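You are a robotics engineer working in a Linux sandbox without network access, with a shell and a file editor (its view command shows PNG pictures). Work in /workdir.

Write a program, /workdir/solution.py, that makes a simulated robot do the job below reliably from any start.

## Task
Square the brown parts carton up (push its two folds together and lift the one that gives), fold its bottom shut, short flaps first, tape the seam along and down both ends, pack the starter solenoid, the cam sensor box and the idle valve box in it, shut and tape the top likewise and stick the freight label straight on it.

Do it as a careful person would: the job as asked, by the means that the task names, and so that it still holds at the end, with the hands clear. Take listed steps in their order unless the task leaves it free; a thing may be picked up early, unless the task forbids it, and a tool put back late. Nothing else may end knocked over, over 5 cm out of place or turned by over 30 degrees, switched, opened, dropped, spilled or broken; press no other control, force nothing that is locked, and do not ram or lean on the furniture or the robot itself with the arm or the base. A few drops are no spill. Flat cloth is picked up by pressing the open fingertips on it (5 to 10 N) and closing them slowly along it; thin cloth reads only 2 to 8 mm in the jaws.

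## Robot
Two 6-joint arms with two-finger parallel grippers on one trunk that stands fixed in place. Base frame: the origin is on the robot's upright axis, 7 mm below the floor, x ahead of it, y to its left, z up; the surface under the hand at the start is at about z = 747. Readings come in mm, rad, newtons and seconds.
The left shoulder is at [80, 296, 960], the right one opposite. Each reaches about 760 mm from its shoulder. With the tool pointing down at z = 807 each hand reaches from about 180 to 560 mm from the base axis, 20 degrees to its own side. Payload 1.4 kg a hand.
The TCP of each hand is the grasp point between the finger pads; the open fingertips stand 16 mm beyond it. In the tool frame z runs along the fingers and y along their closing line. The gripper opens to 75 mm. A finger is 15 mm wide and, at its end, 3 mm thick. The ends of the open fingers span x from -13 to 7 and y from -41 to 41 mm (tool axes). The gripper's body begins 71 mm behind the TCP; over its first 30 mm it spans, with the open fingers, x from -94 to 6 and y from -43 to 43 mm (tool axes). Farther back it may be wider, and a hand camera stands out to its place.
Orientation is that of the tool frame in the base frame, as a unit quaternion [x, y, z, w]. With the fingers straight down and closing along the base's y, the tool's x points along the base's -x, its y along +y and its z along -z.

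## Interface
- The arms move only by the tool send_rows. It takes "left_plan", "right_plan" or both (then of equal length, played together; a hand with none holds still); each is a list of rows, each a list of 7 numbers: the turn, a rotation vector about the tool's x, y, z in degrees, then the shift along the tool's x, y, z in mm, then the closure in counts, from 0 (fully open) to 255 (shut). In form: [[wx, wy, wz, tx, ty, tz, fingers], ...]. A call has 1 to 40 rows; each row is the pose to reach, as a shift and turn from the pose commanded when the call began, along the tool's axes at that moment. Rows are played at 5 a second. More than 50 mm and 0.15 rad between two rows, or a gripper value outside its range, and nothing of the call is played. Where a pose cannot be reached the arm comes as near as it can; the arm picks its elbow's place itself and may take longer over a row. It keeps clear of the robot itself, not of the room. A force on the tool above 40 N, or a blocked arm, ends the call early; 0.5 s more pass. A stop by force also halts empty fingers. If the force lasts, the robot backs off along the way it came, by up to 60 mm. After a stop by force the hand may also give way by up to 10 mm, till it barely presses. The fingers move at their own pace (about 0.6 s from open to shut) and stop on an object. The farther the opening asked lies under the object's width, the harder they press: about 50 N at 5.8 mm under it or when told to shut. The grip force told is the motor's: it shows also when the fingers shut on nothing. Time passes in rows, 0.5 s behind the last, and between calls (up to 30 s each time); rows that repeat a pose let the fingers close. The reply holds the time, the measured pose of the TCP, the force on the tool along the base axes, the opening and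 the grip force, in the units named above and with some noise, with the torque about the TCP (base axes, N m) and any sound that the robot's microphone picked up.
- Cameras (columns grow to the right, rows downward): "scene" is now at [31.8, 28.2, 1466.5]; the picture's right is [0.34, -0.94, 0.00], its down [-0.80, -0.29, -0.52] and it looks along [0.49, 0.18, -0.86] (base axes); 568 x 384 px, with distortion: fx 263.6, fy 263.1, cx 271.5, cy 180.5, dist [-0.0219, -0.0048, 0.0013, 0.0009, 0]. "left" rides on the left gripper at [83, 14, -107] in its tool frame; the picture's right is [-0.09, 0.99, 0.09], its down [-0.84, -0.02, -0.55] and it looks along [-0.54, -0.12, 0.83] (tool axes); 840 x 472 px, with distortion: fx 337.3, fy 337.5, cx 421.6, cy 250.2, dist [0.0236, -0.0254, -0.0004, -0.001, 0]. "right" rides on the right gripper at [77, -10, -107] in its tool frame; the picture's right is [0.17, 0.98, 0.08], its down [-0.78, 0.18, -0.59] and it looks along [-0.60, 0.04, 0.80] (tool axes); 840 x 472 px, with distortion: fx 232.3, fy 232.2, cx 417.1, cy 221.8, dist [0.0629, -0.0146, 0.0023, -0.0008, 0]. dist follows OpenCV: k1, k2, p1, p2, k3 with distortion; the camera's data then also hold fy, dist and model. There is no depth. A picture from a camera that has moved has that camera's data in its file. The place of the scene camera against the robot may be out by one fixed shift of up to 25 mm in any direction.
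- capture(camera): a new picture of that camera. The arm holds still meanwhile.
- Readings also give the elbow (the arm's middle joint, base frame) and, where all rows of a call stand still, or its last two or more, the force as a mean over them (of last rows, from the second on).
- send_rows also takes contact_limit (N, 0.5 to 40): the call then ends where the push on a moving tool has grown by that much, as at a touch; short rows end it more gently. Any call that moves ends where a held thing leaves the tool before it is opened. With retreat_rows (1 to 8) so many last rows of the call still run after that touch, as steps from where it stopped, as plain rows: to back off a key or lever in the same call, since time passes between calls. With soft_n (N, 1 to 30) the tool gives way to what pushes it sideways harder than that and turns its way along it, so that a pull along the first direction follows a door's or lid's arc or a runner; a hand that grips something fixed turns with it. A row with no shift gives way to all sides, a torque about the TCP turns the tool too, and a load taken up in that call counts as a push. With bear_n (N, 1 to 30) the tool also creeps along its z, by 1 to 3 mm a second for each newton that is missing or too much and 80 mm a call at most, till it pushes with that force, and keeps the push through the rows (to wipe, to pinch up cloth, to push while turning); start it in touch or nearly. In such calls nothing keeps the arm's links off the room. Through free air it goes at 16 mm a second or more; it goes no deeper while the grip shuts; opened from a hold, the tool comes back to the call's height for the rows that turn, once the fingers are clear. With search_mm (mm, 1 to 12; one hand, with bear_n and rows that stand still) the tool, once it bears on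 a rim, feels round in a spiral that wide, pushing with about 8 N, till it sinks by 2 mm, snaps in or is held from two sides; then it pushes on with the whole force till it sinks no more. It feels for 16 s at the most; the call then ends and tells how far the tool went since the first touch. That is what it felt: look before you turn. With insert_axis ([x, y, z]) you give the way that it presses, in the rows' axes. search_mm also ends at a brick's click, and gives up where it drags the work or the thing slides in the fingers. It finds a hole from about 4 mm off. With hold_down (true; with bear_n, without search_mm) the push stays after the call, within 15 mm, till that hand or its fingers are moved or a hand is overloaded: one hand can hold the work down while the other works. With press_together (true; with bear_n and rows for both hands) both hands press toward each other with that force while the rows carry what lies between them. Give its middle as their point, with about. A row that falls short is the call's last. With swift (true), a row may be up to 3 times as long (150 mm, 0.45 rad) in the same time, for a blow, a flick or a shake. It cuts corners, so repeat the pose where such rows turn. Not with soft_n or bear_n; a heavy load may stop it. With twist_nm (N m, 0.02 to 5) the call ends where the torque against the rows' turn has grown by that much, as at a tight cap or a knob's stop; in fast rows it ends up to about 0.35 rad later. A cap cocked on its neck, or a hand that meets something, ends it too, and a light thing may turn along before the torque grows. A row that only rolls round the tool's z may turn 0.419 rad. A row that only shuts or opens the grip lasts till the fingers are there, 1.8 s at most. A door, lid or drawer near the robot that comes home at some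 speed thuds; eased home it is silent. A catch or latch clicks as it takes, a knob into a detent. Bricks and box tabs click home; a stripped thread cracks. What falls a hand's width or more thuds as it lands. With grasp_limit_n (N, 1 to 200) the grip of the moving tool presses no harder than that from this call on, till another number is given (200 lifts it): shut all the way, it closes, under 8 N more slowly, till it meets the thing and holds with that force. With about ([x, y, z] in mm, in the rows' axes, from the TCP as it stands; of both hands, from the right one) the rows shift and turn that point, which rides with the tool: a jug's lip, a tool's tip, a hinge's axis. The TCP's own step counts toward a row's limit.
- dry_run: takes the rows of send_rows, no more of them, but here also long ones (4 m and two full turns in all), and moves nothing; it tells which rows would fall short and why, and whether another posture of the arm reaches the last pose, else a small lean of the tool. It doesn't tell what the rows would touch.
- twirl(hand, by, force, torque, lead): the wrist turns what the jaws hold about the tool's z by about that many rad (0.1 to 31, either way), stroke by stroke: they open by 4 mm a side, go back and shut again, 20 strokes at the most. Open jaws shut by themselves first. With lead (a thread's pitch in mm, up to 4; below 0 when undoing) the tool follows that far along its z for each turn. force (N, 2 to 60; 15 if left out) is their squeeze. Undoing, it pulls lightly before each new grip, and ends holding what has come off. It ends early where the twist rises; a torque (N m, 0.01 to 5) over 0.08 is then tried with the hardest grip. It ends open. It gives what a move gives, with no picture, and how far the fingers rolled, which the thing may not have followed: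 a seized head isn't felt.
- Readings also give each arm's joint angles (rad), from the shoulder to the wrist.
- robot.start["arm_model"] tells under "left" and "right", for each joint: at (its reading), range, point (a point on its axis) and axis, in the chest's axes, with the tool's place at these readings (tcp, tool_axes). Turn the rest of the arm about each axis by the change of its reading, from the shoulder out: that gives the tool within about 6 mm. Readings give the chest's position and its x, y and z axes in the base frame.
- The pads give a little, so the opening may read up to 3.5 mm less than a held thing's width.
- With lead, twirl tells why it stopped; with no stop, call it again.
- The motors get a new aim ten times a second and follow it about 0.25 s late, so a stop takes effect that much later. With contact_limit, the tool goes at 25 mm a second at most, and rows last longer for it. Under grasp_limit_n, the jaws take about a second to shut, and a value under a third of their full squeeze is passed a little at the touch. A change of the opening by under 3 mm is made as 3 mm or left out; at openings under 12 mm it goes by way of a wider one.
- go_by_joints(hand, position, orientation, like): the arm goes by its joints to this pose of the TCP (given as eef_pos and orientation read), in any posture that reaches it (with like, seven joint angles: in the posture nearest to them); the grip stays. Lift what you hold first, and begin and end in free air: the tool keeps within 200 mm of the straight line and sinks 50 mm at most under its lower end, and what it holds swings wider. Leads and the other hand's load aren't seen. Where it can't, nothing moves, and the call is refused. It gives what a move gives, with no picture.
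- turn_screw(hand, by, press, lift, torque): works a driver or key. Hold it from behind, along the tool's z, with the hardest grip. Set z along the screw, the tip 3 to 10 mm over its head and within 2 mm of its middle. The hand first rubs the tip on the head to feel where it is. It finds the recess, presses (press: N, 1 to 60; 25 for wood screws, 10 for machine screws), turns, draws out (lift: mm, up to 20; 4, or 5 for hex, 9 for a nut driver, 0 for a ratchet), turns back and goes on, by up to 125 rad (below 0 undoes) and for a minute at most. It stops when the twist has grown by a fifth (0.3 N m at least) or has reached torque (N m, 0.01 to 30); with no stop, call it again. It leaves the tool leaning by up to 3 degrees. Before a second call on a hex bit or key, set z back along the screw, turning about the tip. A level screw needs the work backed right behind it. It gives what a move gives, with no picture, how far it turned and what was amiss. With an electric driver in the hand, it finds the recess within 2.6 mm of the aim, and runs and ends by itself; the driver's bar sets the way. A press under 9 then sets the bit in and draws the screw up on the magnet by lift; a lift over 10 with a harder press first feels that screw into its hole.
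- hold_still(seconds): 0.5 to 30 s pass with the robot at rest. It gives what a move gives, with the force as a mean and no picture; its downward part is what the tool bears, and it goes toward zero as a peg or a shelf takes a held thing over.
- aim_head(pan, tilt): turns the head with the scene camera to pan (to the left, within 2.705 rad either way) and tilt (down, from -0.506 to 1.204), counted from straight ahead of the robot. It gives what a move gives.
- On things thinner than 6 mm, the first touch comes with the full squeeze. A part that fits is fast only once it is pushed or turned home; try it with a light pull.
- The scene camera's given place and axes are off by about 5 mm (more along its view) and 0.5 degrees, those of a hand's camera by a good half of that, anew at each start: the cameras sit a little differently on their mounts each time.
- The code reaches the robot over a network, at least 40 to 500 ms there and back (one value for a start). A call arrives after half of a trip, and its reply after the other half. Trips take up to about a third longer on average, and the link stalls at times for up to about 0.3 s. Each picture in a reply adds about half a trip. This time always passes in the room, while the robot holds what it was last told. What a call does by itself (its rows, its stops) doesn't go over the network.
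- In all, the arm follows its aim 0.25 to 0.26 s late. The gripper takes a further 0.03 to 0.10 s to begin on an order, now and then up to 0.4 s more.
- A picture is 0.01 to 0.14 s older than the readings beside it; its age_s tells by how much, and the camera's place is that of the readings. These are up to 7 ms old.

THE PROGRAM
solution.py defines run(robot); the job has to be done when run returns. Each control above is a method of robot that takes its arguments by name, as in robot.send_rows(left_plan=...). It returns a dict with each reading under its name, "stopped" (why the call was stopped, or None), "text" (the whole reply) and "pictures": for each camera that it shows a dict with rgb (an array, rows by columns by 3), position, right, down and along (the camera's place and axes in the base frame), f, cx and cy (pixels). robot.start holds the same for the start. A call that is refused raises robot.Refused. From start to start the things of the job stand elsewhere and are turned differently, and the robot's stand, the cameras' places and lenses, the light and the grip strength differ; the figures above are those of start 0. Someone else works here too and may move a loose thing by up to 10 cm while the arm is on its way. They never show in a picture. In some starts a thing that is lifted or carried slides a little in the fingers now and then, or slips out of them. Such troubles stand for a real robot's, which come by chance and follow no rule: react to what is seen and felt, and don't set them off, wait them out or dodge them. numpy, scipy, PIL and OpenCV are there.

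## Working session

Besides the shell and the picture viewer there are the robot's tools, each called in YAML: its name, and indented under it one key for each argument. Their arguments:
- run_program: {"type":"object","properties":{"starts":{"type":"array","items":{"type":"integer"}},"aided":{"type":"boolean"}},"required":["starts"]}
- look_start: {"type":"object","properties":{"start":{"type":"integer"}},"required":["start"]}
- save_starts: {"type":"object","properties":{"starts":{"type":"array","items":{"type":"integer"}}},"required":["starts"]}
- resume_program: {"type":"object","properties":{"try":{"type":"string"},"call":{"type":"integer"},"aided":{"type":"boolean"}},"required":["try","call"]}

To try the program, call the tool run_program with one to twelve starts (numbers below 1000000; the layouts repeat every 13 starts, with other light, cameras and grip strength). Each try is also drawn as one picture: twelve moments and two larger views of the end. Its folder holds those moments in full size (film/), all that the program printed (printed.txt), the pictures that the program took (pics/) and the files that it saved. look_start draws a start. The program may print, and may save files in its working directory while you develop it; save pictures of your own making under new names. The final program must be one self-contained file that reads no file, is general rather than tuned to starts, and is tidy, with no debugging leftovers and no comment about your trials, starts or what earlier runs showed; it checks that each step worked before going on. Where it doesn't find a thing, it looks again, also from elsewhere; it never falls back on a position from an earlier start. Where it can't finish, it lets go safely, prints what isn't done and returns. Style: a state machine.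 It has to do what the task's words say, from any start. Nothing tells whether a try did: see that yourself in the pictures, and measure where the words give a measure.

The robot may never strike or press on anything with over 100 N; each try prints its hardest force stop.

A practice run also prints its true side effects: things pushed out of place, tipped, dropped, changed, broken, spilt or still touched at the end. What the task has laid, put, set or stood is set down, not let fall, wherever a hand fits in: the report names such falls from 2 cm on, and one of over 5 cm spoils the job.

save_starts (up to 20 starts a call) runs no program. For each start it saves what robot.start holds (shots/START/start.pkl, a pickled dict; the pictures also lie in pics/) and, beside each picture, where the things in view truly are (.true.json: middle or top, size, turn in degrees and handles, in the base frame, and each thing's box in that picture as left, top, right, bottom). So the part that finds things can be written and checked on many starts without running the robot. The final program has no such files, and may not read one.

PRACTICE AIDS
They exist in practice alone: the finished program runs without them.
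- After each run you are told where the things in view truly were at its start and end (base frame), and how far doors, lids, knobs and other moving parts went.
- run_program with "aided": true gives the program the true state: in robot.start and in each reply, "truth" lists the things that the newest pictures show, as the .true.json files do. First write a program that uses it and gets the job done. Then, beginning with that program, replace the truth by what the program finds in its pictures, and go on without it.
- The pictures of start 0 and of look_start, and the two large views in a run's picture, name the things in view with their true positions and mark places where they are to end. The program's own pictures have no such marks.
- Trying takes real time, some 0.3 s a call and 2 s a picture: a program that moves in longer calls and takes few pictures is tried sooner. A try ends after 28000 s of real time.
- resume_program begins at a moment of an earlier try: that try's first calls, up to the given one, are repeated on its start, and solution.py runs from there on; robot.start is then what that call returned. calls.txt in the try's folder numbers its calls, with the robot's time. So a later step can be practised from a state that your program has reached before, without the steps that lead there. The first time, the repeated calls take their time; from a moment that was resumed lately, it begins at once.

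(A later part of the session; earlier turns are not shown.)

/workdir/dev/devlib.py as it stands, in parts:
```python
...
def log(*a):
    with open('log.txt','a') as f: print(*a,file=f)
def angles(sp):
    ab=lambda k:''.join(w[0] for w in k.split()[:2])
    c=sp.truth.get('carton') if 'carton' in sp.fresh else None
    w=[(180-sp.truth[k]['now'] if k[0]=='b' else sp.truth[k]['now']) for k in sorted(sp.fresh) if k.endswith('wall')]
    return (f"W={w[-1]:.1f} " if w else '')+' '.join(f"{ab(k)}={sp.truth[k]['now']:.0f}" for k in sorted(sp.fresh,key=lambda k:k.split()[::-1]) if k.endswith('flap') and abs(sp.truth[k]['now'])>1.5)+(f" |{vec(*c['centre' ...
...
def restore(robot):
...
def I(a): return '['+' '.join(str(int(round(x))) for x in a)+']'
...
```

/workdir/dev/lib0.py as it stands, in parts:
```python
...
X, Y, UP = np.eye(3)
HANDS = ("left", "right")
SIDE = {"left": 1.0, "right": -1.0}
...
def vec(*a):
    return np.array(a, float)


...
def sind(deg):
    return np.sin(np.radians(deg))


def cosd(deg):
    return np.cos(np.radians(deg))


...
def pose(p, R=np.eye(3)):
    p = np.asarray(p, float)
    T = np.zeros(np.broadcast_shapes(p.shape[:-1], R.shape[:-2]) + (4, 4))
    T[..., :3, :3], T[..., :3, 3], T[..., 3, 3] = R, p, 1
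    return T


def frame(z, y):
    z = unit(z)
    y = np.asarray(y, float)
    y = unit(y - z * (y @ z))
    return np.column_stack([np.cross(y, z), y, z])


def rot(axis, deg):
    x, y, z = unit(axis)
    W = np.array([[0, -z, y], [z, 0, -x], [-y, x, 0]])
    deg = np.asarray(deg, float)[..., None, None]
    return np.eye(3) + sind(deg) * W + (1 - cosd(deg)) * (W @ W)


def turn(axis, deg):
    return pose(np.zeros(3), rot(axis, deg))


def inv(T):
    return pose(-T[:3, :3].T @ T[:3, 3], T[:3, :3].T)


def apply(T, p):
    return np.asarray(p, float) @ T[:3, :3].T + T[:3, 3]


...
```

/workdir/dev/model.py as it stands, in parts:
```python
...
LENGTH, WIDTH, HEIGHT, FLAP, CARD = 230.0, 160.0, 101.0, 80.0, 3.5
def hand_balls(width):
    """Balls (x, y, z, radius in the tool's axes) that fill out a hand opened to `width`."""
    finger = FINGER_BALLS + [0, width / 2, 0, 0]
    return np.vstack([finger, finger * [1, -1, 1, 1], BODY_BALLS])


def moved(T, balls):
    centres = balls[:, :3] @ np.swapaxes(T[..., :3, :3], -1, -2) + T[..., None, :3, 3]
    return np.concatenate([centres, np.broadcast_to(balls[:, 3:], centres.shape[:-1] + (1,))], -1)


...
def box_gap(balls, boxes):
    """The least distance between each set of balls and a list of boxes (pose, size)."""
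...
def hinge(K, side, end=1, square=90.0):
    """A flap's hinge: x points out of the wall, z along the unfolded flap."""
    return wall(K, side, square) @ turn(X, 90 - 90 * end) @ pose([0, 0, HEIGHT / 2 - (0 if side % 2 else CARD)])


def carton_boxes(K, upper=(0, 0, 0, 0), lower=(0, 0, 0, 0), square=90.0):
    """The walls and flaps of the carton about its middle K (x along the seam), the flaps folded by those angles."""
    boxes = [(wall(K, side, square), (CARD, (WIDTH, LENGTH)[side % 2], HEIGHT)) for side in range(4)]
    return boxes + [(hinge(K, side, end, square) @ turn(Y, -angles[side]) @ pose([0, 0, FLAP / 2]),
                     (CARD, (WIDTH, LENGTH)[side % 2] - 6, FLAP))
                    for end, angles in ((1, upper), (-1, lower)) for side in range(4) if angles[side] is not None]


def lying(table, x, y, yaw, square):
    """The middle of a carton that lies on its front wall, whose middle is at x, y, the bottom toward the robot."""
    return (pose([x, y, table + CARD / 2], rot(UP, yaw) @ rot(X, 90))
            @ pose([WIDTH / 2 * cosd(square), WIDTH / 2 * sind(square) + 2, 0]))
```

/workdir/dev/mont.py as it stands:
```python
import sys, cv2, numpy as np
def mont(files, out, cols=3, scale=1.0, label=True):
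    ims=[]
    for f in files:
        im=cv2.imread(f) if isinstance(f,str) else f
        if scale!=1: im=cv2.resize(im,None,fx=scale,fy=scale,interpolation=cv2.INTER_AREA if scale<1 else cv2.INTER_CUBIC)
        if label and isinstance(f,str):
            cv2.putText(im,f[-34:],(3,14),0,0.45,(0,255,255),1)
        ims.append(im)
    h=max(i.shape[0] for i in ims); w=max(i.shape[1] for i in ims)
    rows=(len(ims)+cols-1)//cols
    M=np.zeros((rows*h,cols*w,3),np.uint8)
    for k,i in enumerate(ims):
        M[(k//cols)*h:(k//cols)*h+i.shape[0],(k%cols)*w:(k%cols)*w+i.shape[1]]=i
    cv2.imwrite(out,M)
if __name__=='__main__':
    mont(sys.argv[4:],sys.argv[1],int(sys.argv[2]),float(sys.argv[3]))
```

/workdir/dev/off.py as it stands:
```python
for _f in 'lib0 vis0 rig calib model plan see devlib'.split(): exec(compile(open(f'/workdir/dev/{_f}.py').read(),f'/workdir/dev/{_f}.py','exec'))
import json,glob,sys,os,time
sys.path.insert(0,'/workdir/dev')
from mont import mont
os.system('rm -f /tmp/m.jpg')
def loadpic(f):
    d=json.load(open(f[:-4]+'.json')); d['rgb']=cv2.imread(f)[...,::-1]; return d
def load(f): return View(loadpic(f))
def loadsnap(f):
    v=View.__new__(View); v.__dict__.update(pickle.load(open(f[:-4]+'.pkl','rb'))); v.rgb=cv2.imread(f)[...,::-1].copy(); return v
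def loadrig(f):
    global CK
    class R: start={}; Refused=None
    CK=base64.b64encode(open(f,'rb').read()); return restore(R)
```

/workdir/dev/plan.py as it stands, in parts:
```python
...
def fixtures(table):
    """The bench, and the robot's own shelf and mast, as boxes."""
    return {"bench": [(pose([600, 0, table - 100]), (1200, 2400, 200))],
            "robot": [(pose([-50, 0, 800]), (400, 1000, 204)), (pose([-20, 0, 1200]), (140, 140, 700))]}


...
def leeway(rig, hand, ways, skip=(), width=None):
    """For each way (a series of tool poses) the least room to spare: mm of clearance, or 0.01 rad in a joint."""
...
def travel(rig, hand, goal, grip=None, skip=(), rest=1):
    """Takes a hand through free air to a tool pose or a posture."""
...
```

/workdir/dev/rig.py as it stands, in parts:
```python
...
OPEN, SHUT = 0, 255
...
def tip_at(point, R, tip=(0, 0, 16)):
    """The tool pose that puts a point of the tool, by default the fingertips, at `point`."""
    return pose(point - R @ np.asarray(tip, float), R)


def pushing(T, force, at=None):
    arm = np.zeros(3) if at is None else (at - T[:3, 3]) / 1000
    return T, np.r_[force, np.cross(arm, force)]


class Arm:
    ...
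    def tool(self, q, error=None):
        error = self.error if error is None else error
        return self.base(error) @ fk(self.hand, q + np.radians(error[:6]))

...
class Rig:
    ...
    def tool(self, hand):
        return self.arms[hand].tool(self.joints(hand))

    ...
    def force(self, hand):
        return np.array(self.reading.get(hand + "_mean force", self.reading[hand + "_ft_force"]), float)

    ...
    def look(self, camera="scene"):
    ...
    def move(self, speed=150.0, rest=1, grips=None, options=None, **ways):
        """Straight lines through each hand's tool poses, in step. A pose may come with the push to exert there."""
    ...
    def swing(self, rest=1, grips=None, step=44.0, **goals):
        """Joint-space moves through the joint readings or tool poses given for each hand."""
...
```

run_program:
  starts: [11]
  aided: true

```text
start 11: the program ran to its end; ended at 124 s after 57 calls; force stops 0; side effects: none; picture: runs/023_start11/film.png
truly, at the start (base frame, mm): brown parts carton middle [411.0, -131.0, 740.0], turned -90.0 degrees; starter solenoid middle [385.0, 127.0, 763.0], turned -130.0 degrees; brown parts carton inside top [367.0, -130.0, 822.0], turned -90.0 degrees; cam sensor box middle [608.0, 79.0, 757.0], turned 121.0 degrees; idle valve box middle [451.0, 251.0, 762.0], turned -146.0 degrees; freight label middle [647.0, 199.0, 814.0], turned -113.0 degrees; brown parts carton left bottom flap middle [324.0, -95.0, 747.0], turned to 0.0 degrees (shut 90.0, open 0.0); brown parts carton front bottom flap middle [320.0, -130.0, 740.0], turned to 0.0 degrees (shut 90.0, open 0.0); brown parts carton left wall middle [412.0, -96.0, 747.0], turned to 2.0 degrees (shut 90.0, open 0.0);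 brown parts carton back bottom flap middle [319.0, -290.0, 750.0], turned to 0.0 degrees (shut 90.0, open 0.0); brown parts carton left top flap middle [499.0, -96.0, 747.0], turned to 0.0 degrees (shut 90.0, open 0.0); brown parts carton back wall middle [410.0, -291.0, 750.0], turned to 178.0 degrees (shut 90.0, open 0.0); brown parts carton front top flap middle [503.0, -131.0, 740.0], turned to 0.0 degrees (shut 90.0, open 0.0); brown parts carton back top flap middle [501.0, -291.0, 750.0], turned to 0.0 degrees (shut 90.0, open 0.0)
truly, at the end (base frame, mm): brown parts carton middle [415.0, -112.0, 740.0], turned -91.0 degrees; starter solenoid middle [385.0, 127.0, 763.0], turned -130.0 degrees; cam sensor box middle [608.0, 79.0, 757.0], turned 121.0 degrees; idle valve box middle [451.0, 251.0, 762.0], turned -146.0 degrees; freight label middle [647.0, 199.0, 814.0], turned -113.0 degrees; brown parts carton left wall middle [417.0, -11.0, 821.0], turned to 78.4 degrees (shut 90.0, open 0.0); brown parts carton left bottom flap middle [329.0, -10.0, 821.0], turned to -0.0 degrees (shut 90.0, open 0.0); brown parts carton left top flap middle [504.0, -13.0, 821.0], turned to 1.3 degrees (shut 90.0, open 0.0); brown parts carton back wall middle [415.0, -144.0, 901.0], turned to 101.6 degrees (shut 90.0, open 0.0); brown parts carton front bottom flap middle [324.0, -111.0, 741.0], turned to 1.2 degrees (shut 90.0, open 0.0); brown parts carton front top flap middle [507.0, -113.0, 740.0], turned to 0.0 degrees (shut 90.0, open 0.0); brown parts carton back bottom flap middle [324.0, -142.0, 901.0], turned to 0.0 degrees (shut 90.0, open 0.0); brown parts carton back top flap middle [506.0, -145.0, 901.0], turned to 0.1 degrees (shut 90.0, open 0.0);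 brown parts carton right wall middle [413.0, -245.0, 820.0], turned to 78.4 degrees (shut 90.0, open 0.0); brown parts carton right bottom flap middle [326.0, -243.0, 820.0], turned to 0.0 degrees (shut 90.0, open 0.0); brown parts carton right top flap middle [501.0, -246.0, 820.0], turned to -0.0 degrees (shut 90.0, open 0.0)
truly, parts that move: brown parts carton left bottom flap turns from 90 (shut) to 0 (open) degrees: 0 at the start, 0 to 0 on the way, -0 at the end; brown parts carton front bottom flap turns from 90 (shut) to 0 (open) degrees: 0 at the start, 0 to 1.2 on the way, 1.2 at the end; brown parts carton left wall turns from 90 (shut) to 0 (open) degrees: 2 at the start, 2 to 129.5 on the way, 78.4 at the end; brown parts carton back bottom flap turns from 90 (shut) to 0 (open) degrees: 0 at the start, 0 to 0 on the way, 0 at the end; brown parts carton left top flap turns from 90 (shut) to 0 (open) degrees: 0 at the start, 0 to 1.8 on the way, 1.3 at the end; brown parts carton back wall turns from 90 (shut) to 0 (open) degrees: 178 at the start, 50.5 to 178 on the way, 101.6 at the end; brown parts carton front top flap turns from 90 (shut) to 0 (open) degrees: 0 at the start, 0 to 0 on the way, 0 at the end; brown parts carton back top flap turns from 90 (shut) to 0 (open) degrees: 0 at the start, 0 to 0.1 on the way, 0.1 at the end
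```

```bash
cd /workdir && ./last 3 0.6
```

```text
/workdir/runs/023_start11
{'left': (10, 0.7), 'right': (10, 1.3)} 742.9069357657776
[ 406.6 -125.4  -91. ] 0.935672514619883
checkpoint cal 46
49 30 l[408 -1 758] d[-1 -2 2] r[0 0 0] F[0 7 3] r[400 -389 824] d[-2 -3 -4] r[0 0 0] F[0 -9 0] W=2.0  |[ 413 -124  760] y-91 t9
50 110 l[410 11 757] d[1 8 1] r[1 1 1] F[0 5 2] r[405 -194 904] d[0 0 7] r[0 -1 0] F[-1 -2 5] W=104.7 lt=2 |[ 415 -118  742] y-91 t1
56 (array([ 410.2, -106.5,  -91. ,   77.4]), np.float64(0.9259259259259259))  |[ 415 -112  740] y-91 t0
checkpoint sq 56
travel:raise Failed(f"a pose is out of the {hand} hand's reach") < main:for h in HANDS: travel(rig,h,T(h,0,15),grip) Failed("a pose is out of the right hand's reach")
```

```bash
cd /workdir && cat > dev/e9.py <<'EOF'
TIP=vec(-1,0,16)
def main(robot):
    rig,M=restore(robot); p=M['p']
    A=lying(rig.table,*p)@turn(X,-90); u=A[:3,0]
    rig.room['carton']=carton_boxes(A@turn(X,90))
    def rep(tag):
        rig.look(); t=rig.robot.truth
        log(tag,*[I(apply(inv(A)@rig.tool(h),TIP)) for h in HANDS],[t[h+' wall']['centre'][2] if h+' wall' in rig.robot.fresh else None for h in HANDS],I(rig.force('left')),I(rig.force('right')),angles(rig.robot))
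    for grip,gam,tw in ((SHUT,45,90),):
        def T(h,up=0,out=0):
            n=SIDE[h]*u; R=frame(n*cosd(gam)-UP*sind(gam),np.cross(n,-UP))@rot(UP,-tw*SIDE[h]); return tip_at(A[:3,3]-(117+out)*n+up*UP,R,TIP)
        for h in HANDS: travel(rig,h,T(h,0,15),grip)
        for up,F in ((0,0),(0,4),(-15,4),(15,4),(0,4),(0,10),(15,10)):
            rig.move(speed=40,**{h:pushing(T(h,up),F*SIDE[h]*u,apply(T(h,up),TIP)) for h in HANDS},rest=2); rep((up,F))
        rig.move(speed=60,**{h:[T(h),T(h,0,15)] for h in HANDS})
EOF
./b dev/e9.py runs/023_start11/ck_sq.pkl | tail -1
```

```text
(15, 10) [-84 -6 38] [83 -6 35] [None, None] [0 0 0] [0 0 0] 21.6 s
```

resume_program:
  try: "runs/023_start11"
  call: 56
  aided: true

```text
start 11: the program ran to its end; ended at 141 s after 17 calls; force stops 0; side effects: none; picture: runs/024_start11/film.png
truly, at the start (base frame, mm): brown parts carton middle [411.0, -131.0, 740.0], turned -90.0 degrees; starter solenoid middle [385.0, 127.0, 763.0], turned -130.0 degrees; brown parts carton inside top [367.0, -130.0, 822.0], turned -90.0 degrees; cam sensor box middle [608.0, 79.0, 757.0], turned 121.0 degrees; idle valve box middle [451.0, 251.0, 762.0], turned -146.0 degrees; freight label middle [647.0, 199.0, 814.0], turned -113.0 degrees; brown parts carton left bottom flap middle [324.0, -95.0, 747.0], turned to 0.0 degrees (shut 90.0, open 0.0); brown parts carton front bottom flap middle [320.0, -130.0, 740.0], turned to 0.0 degrees (shut 90.0, open 0.0); brown parts carton left wall middle [412.0, -96.0, 747.0], turned to 2.0 degrees (shut 90.0, open 0.0); brown parts carton back bottom flap middle [319.0, -290.0, 750.0], turned to 0.0 degrees (shut 90.0, open 0.0); brown parts carton left top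 flap middle [499.0, -96.0, 747.0], turned to 0.0 degrees (shut 90.0, open 0.0); brown parts carton back wall middle [410.0, -291.0, 750.0], turned to 178.0 degrees (shut 90.0, open 0.0); brown parts carton front top flap middle [503.0, -131.0, 740.0], turned to 0.0 degrees (shut 90.0, open 0.0); brown parts carton back top flap middle [501.0, -291.0, 750.0], turned to 0.0 degrees (shut 90.0, open 0.0)
truly, at the end (base frame, mm): brown parts carton middle [415.0, -87.0, 740.0], turned -91.0 degrees; starter solenoid middle [385.0, 127.0, 763.0], turned -130.0 degrees; brown parts carton inside top [370.0, -87.0, 822.0], turned -91.0 degrees; cam sensor box middle [608.0, 79.0, 757.0], turned 121.0 degrees; idle valve box middle [451.0, 251.0, 762.0], turned -146.0 degrees; freight label middle [647.0, 199.0, 814.0], turned -113.0 degrees; brown parts carton left wall middle [415.0, -6.0, 815.0], turned to 63.5 degrees (shut 90.0, open 0.0); brown parts carton right wall middle [413.0, -240.0, 813.0], turned to 63.5 degrees (shut 90.0, open 0.0); brown parts carton left bottom flap middle [328.0, -5.0, 815.0], turned to -0.0 degrees (shut 90.0, open 0.0); brown parts carton left top flap middle [503.0, -8.0, 814.0], turned to 1.3 degrees (shut 90.0, open 0.0); brown parts carton right bottom flap middle [326.0, -239.0, 813.0], turned to 0.0 degrees (shut 90.0, open 0.0); brown parts carton right top flap middle [501.0, -240.0, 813.0], turned to 0.3 degrees (shut 90.0, open 0.0); brown parts carton back wall middle [414.0, -158.0, 887.0], turned to 116.5 degrees (shut 90.0, open 0.0); brown parts carton back bottom flap middle [323.0, -158.0, 887.0], turned to 0.0 degrees (shut 90.0, open 0.0); brown parts carton back top flap middle [505.0, -159.0, 887.0], turned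 to 0.1 degrees (shut 90.0, open 0.0); brown parts carton front bottom flap middle [323.0, -86.0, 741.0], turned to 1.2 degrees (shut 90.0, open 0.0)
truly, parts that move: brown parts carton left bottom flap turns from 90 (shut) to 0 (open) degrees: 0 at the start, 0 to 0 on the way, -0 at the end; brown parts carton front bottom flap turns from 90 (shut) to 0 (open) degrees: 0 at the start, 0 to 1.2 on the way, 1.2 at the end; brown parts carton left wall turns from 90 (shut) to 0 (open) degrees: 2 at the start, 2 to 129.5 on the way, 63.5 at the end; brown parts carton back bottom flap turns from 90 (shut) to 0 (open) degrees: 0 at the start, 0 to 0 on the way, 0 at the end; brown parts carton left top flap turns from 90 (shut) to 0 (open) degrees: 0 at the start, 0 to 1.8 on the way, 1.3 at the end; brown parts carton back wall turns from 90 (shut) to 0 (open) degrees: 178 at the start, 50.5 to 178 on the way, 116.5 at the end; brown parts carton front top flap turns from 90 (shut) to 0 (open) degrees: 0 at the start, 0 to 0 on the way, 0 at the end; brown parts carton back top flap turns from 90 (shut) to 0 (open) degrees: 0 at the start, 0 to 0.1 on the way, 0.1 at the end
```

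```bash
cd /workdir && ./last 3 0.6
```

```text
/workdir/runs/024_start11
(0, 0) [-118 -1 2] [118 -2 -3] [821.0, None] [-2 1 1] [1 -1 -1] W=78.4  |[ 415 -111  740] y-91 t0
(0, 4) [-116 0 4] [118 1 -3] [821.0, None] [-2 4 1] [0 -5 -1] W=77.9  |[ 416 -111  740] y-90 t0
(-15, 4) [-116 2 -9] [118 2 -12] [820.0, None] [0 4 2] [-1 -4 0] W=75.9  |[ 416 -111  740] y-90 t0
(15, 4) [-112 2 18] [114 -2 11] [819.0, None] [1 2 0] [1 -2 -1] W=66.1  |[ 414 -102  752] y-91 t6
(0, 4) [-112 4 11] [114 0 2] [817.0, None] [0 4 2] [0 -4 0] W=64.2  |[415 -98 748] y-91 t4
(0, 10) [-108 1 17] [113 0 2] [817.0, None] [0 9 3] [-1 -10 0] W=63.6  |[415 -97 749] y-91 t4
(15, 10) [-104 3 29] [107 -1 19] [816.0, None] [1 6 0] [0 -7 0] W=56.9  |[415 -90 758] y-91 t9
```

```bash
cd /workdir && cat > dev/e9.py <<'EOF'
TIP=vec(-1,0,16)
def main(robot):
    rig,M=restore(robot)
    C=pose([380.7,-204.4,rig.table],rot(UP,-95.5))@pose([-195,0,0])   # origin at left fold
    u,v=C[:3,0],C[:3,1]; P=lambda a,b,c:apply(C,[a,b,c]); h='right'
    for grip,ax,t in ((OPEN,Y,10),(OPEN,Y,20),(OPEN,Y,32),(OPEN,Y,-15),(OPEN,Y,-30),(OPEN,Y,-45),(SHUT,X,35),(SHUT,X,50),(SHUT,X,62)):
        R=frame(-UP,-u if ax is X or t<0 else v)@rot(ax,t); T=lambda a,c=8:tip_at(P(260,a,c),R,TIP)
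        pr=lambda a,F=6:pushing(T(a),-F*UP,P(260,a,8))
        rig.swing(**{h:T(0,40)},grips={h:grip}); rig.move(**{h:[T(0),pr(0)]},speed=80); o=[]
        for a in (18,-18):
            rig.move(**{h:pr(a)},speed=50); o+=[I(apply(inv(C)@rig.tool(h),TIP)),I(rig.force(h))]
        rig.look(); log(grip,I(ax),t,'xz',round(R[2,0],2),*o,I(rig.robot.truth['back wall']['centre']))
        rig.move(**{h:[T(0),T(0,50)]})
EOF
./b dev/e9.py runs/006_start8/ck_cal.pkl | tail -1
```

```text
move:raise Failed(f"the {h} hand cannot reach {np.round(T[:3, 3])} {np.roun < main:rig.move(**{h:[T(0),T(0,50)]}) Failed('the right hand cannot reach [ 375. -255.  792.] [0.5 1.2 1.2 1.6 2.4 0.9]') 71.0 s
```

resume_program:
  try: "runs/006_start8"
  call: 46
  aided: true

```text
start 8: the program ran to its end; ended at 166 s after 53 calls; force stops 0; side effects: wj carton back is still touched; picture: runs/025_start8/film.png
truly, at the start (base frame, mm): brown parts carton middle [378.0, -123.0, 734.0], turned -96.0 degrees; starter solenoid middle [320.0, 281.0, 756.0], turned 68.0 degrees; brown parts carton inside top [334.0, -118.0, 816.0], turned -96.0 degrees; cam sensor box middle [309.0, 148.0, 752.0], turned 46.0 degrees; idle valve box middle [412.0, 137.0, 757.0], turned 110.0 degrees; freight label middle [549.0, 137.0, 808.0], turned -69.0 degrees; brown parts carton left wall middle [382.0, -88.0, 741.0], turned to 2.0 degrees (shut 90.0, open 0.0); brown parts carton front bottom flap middle [287.0, -113.0, 734.0], turned to 0.0 degrees (shut 90.0, open 0.0); brown parts carton left bottom flap middle [295.0, -79.0, 741.0], turned to 0.0 degrees (shut 90.0, open 0.0); brown parts carton back wall middle [362.0, -282.0, 744.0], turned to 178.0 degrees (shut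 90.0, open 0.0); brown parts carton front top flap middle [469.0, -132.0, 734.0], turned to 0.0 degrees (shut 90.0, open 0.0); brown parts carton left top flap middle [469.0, -97.0, 741.0], turned to 0.0 degrees (shut 90.0, open 0.0); brown parts carton back bottom flap middle [271.0, -272.0, 744.0], turned to 0.0 degrees (shut 90.0, open 0.0); brown parts carton back top flap middle [453.0, -291.0, 744.0], turned to 0.0 degrees (shut 90.0, open 0.0); label feeder middle [574.0, 146.0, 770.0], turned -69.0 degrees; red tape gun middle [470.0, -464.0, 761.0], turned -20.0 degrees
truly, at the end (base frame, mm): brown parts carton middle [401.0, -115.0, 738.0], turned -96.0 degrees; starter solenoid middle [320.0, 281.0, 756.0], turned 68.0 degrees; brown parts carton inside top [356.0, -112.0, 820.0], turned -96.0 degrees; cam sensor box middle [309.0, 148.0, 752.0], turned 46.0 degrees; idle valve box middle [412.0, 137.0, 757.0], turned 110.0 degrees; freight label middle [549.0, 137.0, 808.0], turned -69.0 degrees; brown parts carton back wall middle [383.0, -274.0, 742.0], turned to 178.0 degrees (shut 90.0, open 0.0); brown parts carton back bottom flap middle [292.0, -264.0, 742.0], turned to 0.0 degrees (shut 90.0, open 0.0); brown parts carton back top flap middle [474.0, -284.0, 742.0], turned to 0.0 degrees (shut 90.0, open 0.0); brown parts carton front bottom flap middle [310.0, -104.0, 738.0], turned to 0.0 degrees (shut 90.0, open 0.0); brown parts carton left wall middle [405.0, -80.0, 746.0], turned to 2.0 degrees (shut 90.0, open 0.0); brown parts carton front top flap middle [492.0, -125.0, 738.0], turned to -0.0 degrees (shut 90.0, open 0.0); brown parts carton left bottom flap middle [318.0, -70.0, 746.0], turned to 0.0 degrees (shut 90.0, open 0.0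); brown parts carton left top flap middle [492.0, -90.0, 746.0], turned to 0.4 degrees (shut 90.0, open 0.0); red tape gun middle [470.0, -464.0, 761.0], turned -20.0 degrees; leaflet middle [776.0, -247.0, 865.0], turned -92.0 degrees
truly, parts that move: brown parts carton left wall turns from 90 (shut) to 0 (open) degrees: 2 at the start, 2 to 2 on the way, 2 at the end; brown parts carton front bottom flap turns from 90 (shut) to 0 (open) degrees: 0 at the start, 0 to 0 on the way, 0 at the end; brown parts carton left bottom flap turns from 90 (shut) to 0 (open) degrees: 0 at the start, 0 to 0 on the way, 0 at the end; brown parts carton back wall turns from 90 (shut) to 0 (open) degrees: 178 at the start, 178 to 178 on the way, 178 at the end; brown parts carton front top flap turns from 90 (shut) to 0 (open) degrees: 0 at the start, 0 to 0 on the way, -0 at the end; brown parts carton left top flap turns from 90 (shut) to 0 (open) degrees: 0 at the start, 0 to 0.4 on the way, 0.4 at the end; brown parts carton back bottom flap turns from 90 (shut) to 0 (open) degrees: 0 at the start, 0 to 0 on the way, 0 at the end; brown parts carton back top flap turns from 90 (shut) to 0 (open) degrees: 0 at the start, 0 to 0 on the way, 0 at the end
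```

```bash
cd /workdir && ./last 3 0.6
```

```text
/workdir/runs/025_start8
0 [0 1 0] 10 xz 0.17 [262 0 13] [-6 -1 12] [263 -1 13] [2 -2 8] [362 -282 742]
0 [0 1 0] 20 xz 0.34 [259 3 13] [-5 -2 11] [260 1 14] [2 -2 9] [363 -281 742]
0 [0 1 0] 32 xz 0.53 [258 5 13] [-5 1 11] [259 3 16] [4 0 8] [368 -279 742]
0 [0 1 0] -15 xz -0.26 [260 1 13] [-3 -1 14] [259 0 13] [3 0 5] [368 -279 743]
0 [0 1 0] -30 xz -0.5 [259 2 14] [-9 -2 25] [258 -4 15] [3 -1 4] [367 -277 743]
NOTE 80 ["right hand out of reach, approached as far as the arm can: row 4 (row 4: the arm would meet the robot's body; short by 6.0 mm and 0.0 rad)"]
0 [0 1 0] -45 xz -0.71 [255 26 15] [-1 -1 6] [254 -2 15] [0 -1 7] [378 -275 742]
255 [1 0 0] 35 xz 0.0 [260 8 11] [-2 1 6] [258 6 12] [3 0 8] [378 -275 742]
255 [1 0 0] 50 xz 0.0 [261 14 12] [-2 -2 5] [260 2 12] [2 -1 7] [377 -275 742]
255 [1 0 0] 62 xz 0.0 [259 15 12] [-2 -1 6] [260 0 12] [3 1 6] [383 -274 742]
move:raise Failed(f"the {h} hand cannot reach {np.round(T[:3, 3])} {np.roun < main:rig.move(**{h:[T(0),T(0,50)]}) Failed('the right hand cannot reach [ 375. -255.  792.] [0.5 1.2 1.2 1.6 2.4 0.9]')
```

```bash
cd /workdir && cat > dev/e9.py <<'EOF'
TIP=vec(-1,0,16)
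def main(robot):
    rig,M=restore(robot)
    A=pose([393,-131,rig.table+82],rot(UP,-95.5)); u,v=A[:3,0],A[:3,1]; P=lambda *p:apply(A,p)
    rig.room['carton']=carton_boxes(A@turn(X,90))
    def rep(tag,H=HANDS):
        rig.look(); t=rig.robot.truth
        log(tag,*[I(apply(inv(A)@rig.tool(h),TIP))+I(rig.force(h)) for h in H],[t[h+' wall']['centre'][2] if h+' wall' in rig.robot.fresh else None for h in HANDS],angles(rig.robot))
    R=frame(-UP,-u); T=lambda b,c=84:tip_at(P(0,b,c),R,TIP)
    travel(rig,'right',T(0,110),SHUT)
    for b,F in ((0,0),(0,6),(20,6),(-20,6),(0,6),(0,0)):
        rig.move(speed=40,right=pushing(T(b),-F*UP),rest=2)
        if b: rep((b,F),['right'])
    rig.move(right=T(0,110)); rep('off',[])
    gam,tw=45,90
    def T(h,up=0,out=0,b=0):
        n=SIDE[h]*u; R=frame(n*cosd(gam)-UP*sind(gam),np.cross(n,-UP))@rot(UP,-tw*SIDE[h]); return tip_at(A[:3,3]-(117+out)*n+(up-45)*UP+b*v-3*u,R,TIP)
    for h in HANDS: travel(rig,h,T(h,40,15),SHUT)
    rig.move(**{h:T(h,0,10) for h in HANDS})
    for up,F,b in ((0,0,0),(0,8,0),(-15,8,0),(0,8,0),(0,8,12),(0,8,-12),(15,8,0)):
        rig.move(speed=40,**{h:pushing(T(h,up,0,b*SIDE[h]),F*SIDE[h]*u,apply(T(h,up),TIP)) for h in HANDS},rest=2); rep((up,F,b))
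    log(rig.reading['text'][-400:])
EOF
./b dev/e9.py runs/013_start8/ck_sq.pkl | tail -1
```

```text
clock 36.0 s
```

resume_program:
  try: "runs/013_start8"
  call: 64
  aided: true

```text
start 8: the program ran to its end; ended at 165 s after 28 calls; force stops 0; side effects: wj carton right is still touched; wj carton left is still touched; wj carton right top is still touched; picture: runs/026_start8/film.png
truly, at the start (base frame, mm): brown parts carton middle [378.0, -123.0, 734.0], turned -96.0 degrees; starter solenoid middle [320.0, 281.0, 756.0], turned 68.0 degrees; brown parts carton inside top [334.0, -118.0, 816.0], turned -96.0 degrees; cam sensor box middle [309.0, 148.0, 752.0], turned 46.0 degrees; idle valve box middle [412.0, 137.0, 757.0], turned 110.0 degrees; freight label middle [549.0, 137.0, 808.0], turned -69.0 degrees; brown parts carton left wall middle [382.0, -88.0, 741.0], turned to 2.0 degrees (shut 90.0, open 0.0); brown parts carton front bottom flap middle [287.0, -113.0, 734.0], turned to 0.0 degrees (shut 90.0, open 0.0); brown parts carton left bottom flap middle [295.0, -79.0, 741.0], turned to 0.0 degrees (shut 90.0, open 0.0); brown parts carton back wall middle [362.0, -282.0, 744.0], turned to 178.0 degrees (shut 90.0, open 0.0); brown parts carton front top flap middle [469.0, -132.0, 734.0], turned to 0.0 degrees (shut 90.0, open 0.0); brown parts carton left top flap middle [469.0, -97.0, 741.0], turned to 0.0 degrees (shut 90.0, open 0.0); brown parts carton back bottom flap middle [271.0, -272.0, 744.0], turned to 0.0 degrees (shut 90.0, open 0.0); brown parts carton back top flap middle [453.0, -291.0, 744.0], turned to 0.0 degrees (shut 90.0, open 0.0); label feeder middle [574.0, 146.0, 770.0],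 turned -69.0 degrees; red tape gun middle [470.0, -464.0, 761.0], turned -20.0 degrees
truly, at the end (base frame, mm): brown parts carton middle [385.0, -115.0, 747.0], turned -97.0 degrees; starter solenoid middle [320.0, 281.0, 756.0], turned 68.0 degrees; cam sensor box middle [309.0, 148.0, 752.0], turned 46.0 degrees; idle valve box middle [412.0, 138.0, 757.0], turned 109.0 degrees; freight label middle [549.0, 137.0, 808.0], turned -69.0 degrees; brown parts carton left wall middle [395.0, -28.0, 812.0], turned to 63.0 degrees (shut 90.0, open 0.0); brown parts carton right wall middle [367.0, -258.0, 835.0], turned to 63.0 degrees (shut 90.0, open 0.0); brown parts carton left bottom flap middle [308.0, -17.0, 811.0], turned to 0.0 degrees (shut 90.0, open 0.0); brown parts carton left top flap middle [482.0, -39.0, 812.0], turned to 1.3 degrees (shut 90.0, open 0.0); brown parts carton right bottom flap middle [280.0, -248.0, 835.0], turned to -0.0 degrees (shut 90.0, open 0.0); brown parts carton right top flap middle [454.0, -267.0, 836.0], turned to 3.1 degrees (shut 90.0, open 0.0); brown parts carton back wall middle [378.0, -171.0, 900.0], turned to 117.1 degrees (shut 90.0, open 0.0); brown parts carton front bottom flap middle [294.0, -104.0, 747.0], turned to 0.7 degrees (shut 90.0, open 0.0); brown parts carton back bottom flap middle [287.0, -160.0, 900.0], turned to 0.0 degrees (shut 90.0, open 0.0); brown parts carton back top flap middle [468.0, -182.0, 900.0], turned to 0.0 degrees (shut 90.0, open 0.0); label feeder middle [574.0, 146.0, 770.0], turned -69.0 degrees
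truly, parts that move: brown parts carton left wall turns from 90 (shut) to 0 (open) degrees: 2 at the start, 2 to 135 on the way, 63 at the end; brown parts carton front bottom flap turns from 90 (shut) to 0 (open) degrees: 0 at the start, 0 to 0.7 on the way, 0.7 at the end; brown parts carton left bottom flap turns from 90 (shut) to 0 (open) degrees: 0 at the start, 0 to 0 on the way, 0 at the end; brown parts carton back wall turns from 90 (shut) to 0 (open) degrees: 178 at the start, 45 to 178 on the way, 117.1 at the end; brown parts carton front top flap turns from 90 (shut) to 0 (open) degrees: 0 at the start, 0 to 0 on the way, 0 at the end; brown parts carton left top flap turns from 90 (shut) to 0 (open) degrees: 0 at the start, 0 to 1.3 on the way, 1.3 at the end; brown parts carton back bottom flap turns from 90 (shut) to 0 (open) degrees: 0 at the start, 0 to 0 on the way, 0 at the end; brown parts carton back top flap turns from 90 (shut) to 0 (open) degrees: 0 at the start, 0 to 0 on the way, 0 at the end
```

```bash
cd /workdir && ./last 3 0.6
```

```text
/workdir/runs/026_start8
(20, 6) [5 4 85][-4 -1 6] [816.0, 816.0] W=84.4  |[ 381 -123  735] y-96 t1
(-20, 6) [-1 -3 85][4 -1 8] [817.0, 816.0] W=86.0  |[ 381 -123  735] y-96 t1
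off [816.0, 816.0] W=85.8  |[ 381 -123  734] y-96 t0
(0, 0, 0) [-122 0 -44][-1 2 1] [117 0 -46][1 -2 -1] [816.0, 816.0] W=85.3  |[ 381 -124  734] y-96 t0
(0, 8, 0) [-121 -1 -43][0 8 0] [115 1 -46][-1 -7 -1] [816.0, 816.0] W=84.1  |[ 382 -123  734] y-96 t0
(-15, 8, 0) [-120 1 -52][0 8 2] [116 1 -54][-1 -8 3] [816.0, 815.0] W=81.9  |[ 382 -123  734] y-96 t0
(0, 8, 0) [-121 -2 -49][2 8 -2] [115 0 -48][-1 -8 -1] [818.0, 821.0] W=81.9  |[ 380 -123  738] y-95 t1
(0, 8, 12) [-121 10 -44][0 8 0] [114 -12 -47][0 -9 -2] [814.0, 821.0] W=72.4  |[ 378 -118  738] y-100 t2
(0, 8, -12) [-115 -7 -34][3 7 2] [113 8 -44][-2 -6 0] [811.0, 823.0] W=65.4  |[ 388 -116  741] y-96 t3
(15, 8, 0) [-110 3 -18][0 6 2] [112 1 -32][1 -7 -1] [812.0, 835.0] W=63.0 rt=3 |[ 385 -115  747] y-97 t6
ening: 0.0
right_grip_force: 43.5
right_joint angles: [-0.204, 0.698, 0.0, 1.906, 0.703, 0.784, -0.136]
right_elbow: [245.9, -339.0, 1161.9]
left joints allow a turn about the tool's z of: [2.443, -1.745]
right joints allow a turn about the tool's z of: [2.269, -1.92]
chest position: [-0.1, -0.0, 960.2]
chest axes: [[1.0, 0.0, 0.0], [0.0, 1.0, 0.0], [0.0, 0.0, 1.0]]
head pan, tilt: [-0.099, 1.052]
```

```bash
cd /workdir && python3 dev/mont.py /tmp/m.jpg 3 0.6 runs/021_start8/s_*.png
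```

```text
(no output)
```

View /tmp/m.jpg

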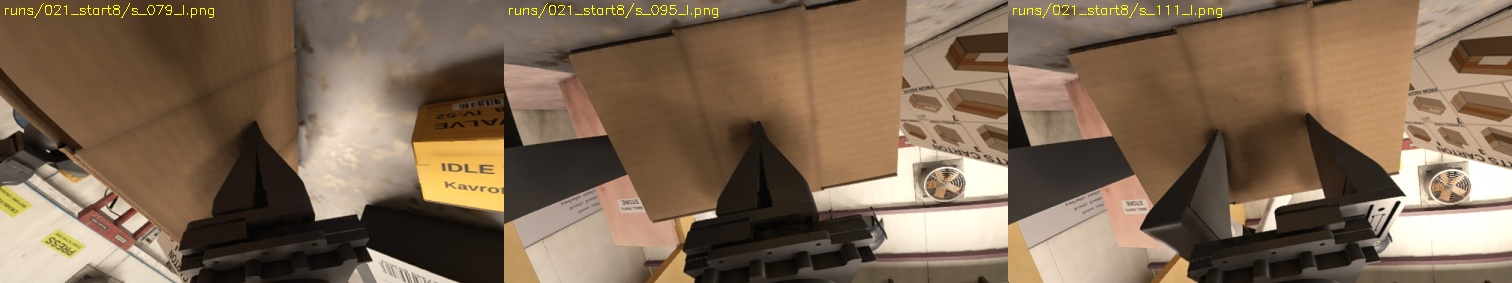

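```bash
cd /workdir && cat > dev/e11a.py <<'EOF'
import itertools
TIP=vec(-1,0,16)
def flap_pinches(square,end=1):
    """tool poses in the carton's frame that pinch an unfolded flap"""
    G,P=[],[]
    for side in range(4):
        half=(WIDTH,LENGTH)[side%2]/2-34
        for s,a,f in itertools.product(np.linspace(-half,half,7),range(-60,61,10),(1,-1)):
            G.append(hinge(np.eye(4),side,end,square)@pose([0,s,FLAP-14],rot(X,a)@frame(-UP,f*X))); P.append((side,round(s),a,f))
    return np.array(G),P
def best_pinch(rig,A,B,square,hands=HANDS):
    G,P=flap_pinches(square); back=pose([0,0,-45])
    own=carton_boxes(np.eye(4),square=square); out=[]
    fit=np.array([box_gap(moved(np.array([g,g@back]),hand_balls(34)),own).min() for g in G])
    for h in hands:
        W=np.stack([A@G@back,A@G,pose(40*UP)@A@G,pose(25*UP)@B@G,B@G,B@G@back],1)
        s=np.minimum(leeway(rig,h,W,('carton','arm'),34),3*fit); i=np.argmax(s); out.append((round(s[i]),h,P[i],G[i]))
    return out
EOF
cat > /tmp/a.py <<'EOF'
exec(open('/workdir/dev/off.py').read()); exec(open('/workdir/dev/e11a.py').read())
rig,_=loadrig('runs/006_start8/ck_cal.pkl'); rig.table=745; rig.room=fixtures(745)
for a in rig.arms.values(): a.error*=0
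LAY=pickle.load(open('dev/lay.pkl','rb'))
B=pose([410,-90,745+131],rot(UP,-90))
for p in [(*LAY[s]['brown parts carton']['centre'][:2],LAY[s]['brown parts carton']['yaw']) for s in range(13)]+[(x,y,a) for x in (440,500) for y in (-180,-100) for a in (-130,-110,-70,-50)]:
    print(I(p),[o[:3] for o in best_pinch(rig,lying(745,*p,85),B,85)])
EOF
python3 /tmp/a.py
```

```text
[471 -12 -106] [(-21, 'left', (1, 81, -60, -1)), (0, 'right', (3, -27, -10, 1))]
[507 -181 -121] [(9, 'left', (1, 0, -60, 1)), (-8, 'right', (3, -81, -10, 1))]
[365 -111 -109] [(-36, 'left', (1, 54, -60, -1)), (-1, 'right', (3, 81, 0, -1))]
[473 -12 -85] [(-23, 'left', (3, 81, 30, -1)), (-27, 'right', (3, -54, 0, 1))]
[457 -135 -73] [(-1, 'left', (3, 54, 30, -1)), (-1, 'right', (3, 81, -60, 1))]
[498 -122 -95] [(-8, 'left', (1, 0, -60, 1)), (-32, 'right', (1, -81, 60, 1))]
[500 -105 -112] [(-12, 'left', (1, 0, -60, 1)), (-7, 'right', (3, -54, -10, 1))]
[504 -144 -112] [(-3, 'left', (1, 0, -60, 1)), (-10, 'right', (3, -81, -10, 1))]
[378 -123 -96] [(-17, 'left', (3, 27, 20, -1)), (-11, 'right', (3, 81, 10, -1))]
[380 -138 -95] [(-11, 'left', (3, 54, 30, -1)), (-14, 'right', (3, 54, 10, -1))]
[407 10 -108] [(-30, 'left', (1, 81, -60, -1)), (0, 'right', (3, -81, -30, 1))]
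[411 -131 -90] [(-3, 'left', (3, 54, 30, -1)), (-36, 'right', (3, 81, 30, 1))]
[414 -91 -92] [(-19, 'left', (3, 81, 30, -1)), (-28, 'right', (3, 54, 20, -1))]
[440 -180 -130] [(3, 'left', (1, 81, -60, 1)), (-1, 'right', (3, 81, 0, -1))]
[440 -180 -110] [(-9, 'left', (1, 0, -60, 1)), (-14, 'right', (3, 54, 10, -1))]
[440 -180 -70] [(-4, 'left', (3, -81, 40, -1)), (-4, 'right', (3, 54, -60, 1))]
[440 -180 -50] [(-5, 'left', (3, -54, 40, -1)), (-1, 'right', (3, 0, -40, 1))]
[440 -100 -130] [(-3, 'left', (1, 81, -60, 1)), (-1, 'right', (1, 27, 40, -1))]
[440 -100 -110] [(-21, 'left', (1, 81, -60, -1)), (-8, 'right', (3, -81, -10, 1))]
[440 -100 -70] [(-1, 'left', (3, -27, 30, -1)), (-25, 'right', (1, -81, 40, 1))]
[440 -100 -50] [(-2, 'left', (3, -81, 50, -1)), (-1, 'right', (3, 0, -50, 1))]
[500 -180 -130] [(18, 'left', (1, 54, -60, 1)), (-1, 'right', (3, 81, 0, -1))]
[500 -180 -110] [(3, 'left', (1, 0, -60, 1)), (-27, 'right', (3, -54, 0, 1))]
[500 -180 -70] [(-1, 'left', (3, -27, 20, -1)), (-7, 'right', (3, 0, -60, 1))]
[500 -180 -50] [(-5, 'left', (1, 0, -60, 1)), (-1, 'right', (3, -54, -40, 1))]
[500 -100 -130] [(7, 'left', (1, 27, -60, 1)), (0, 'right', (1, 54, 40, -1))]
[500 -100 -110] [(-14, 'left', (1, 0, -60, 1)), (-8, 'right', (3, -81, -10, 1))]
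[500 -100 -70] [(-1, 'left', (3, 54, 30, -1)), (-6, 'right', (1, -81, 40, 1))]
[500 -100 -50] [(-1, 'left', (3, -81, 30, -1)), (-13, 'right', (1, 27, 30, 1))]
```

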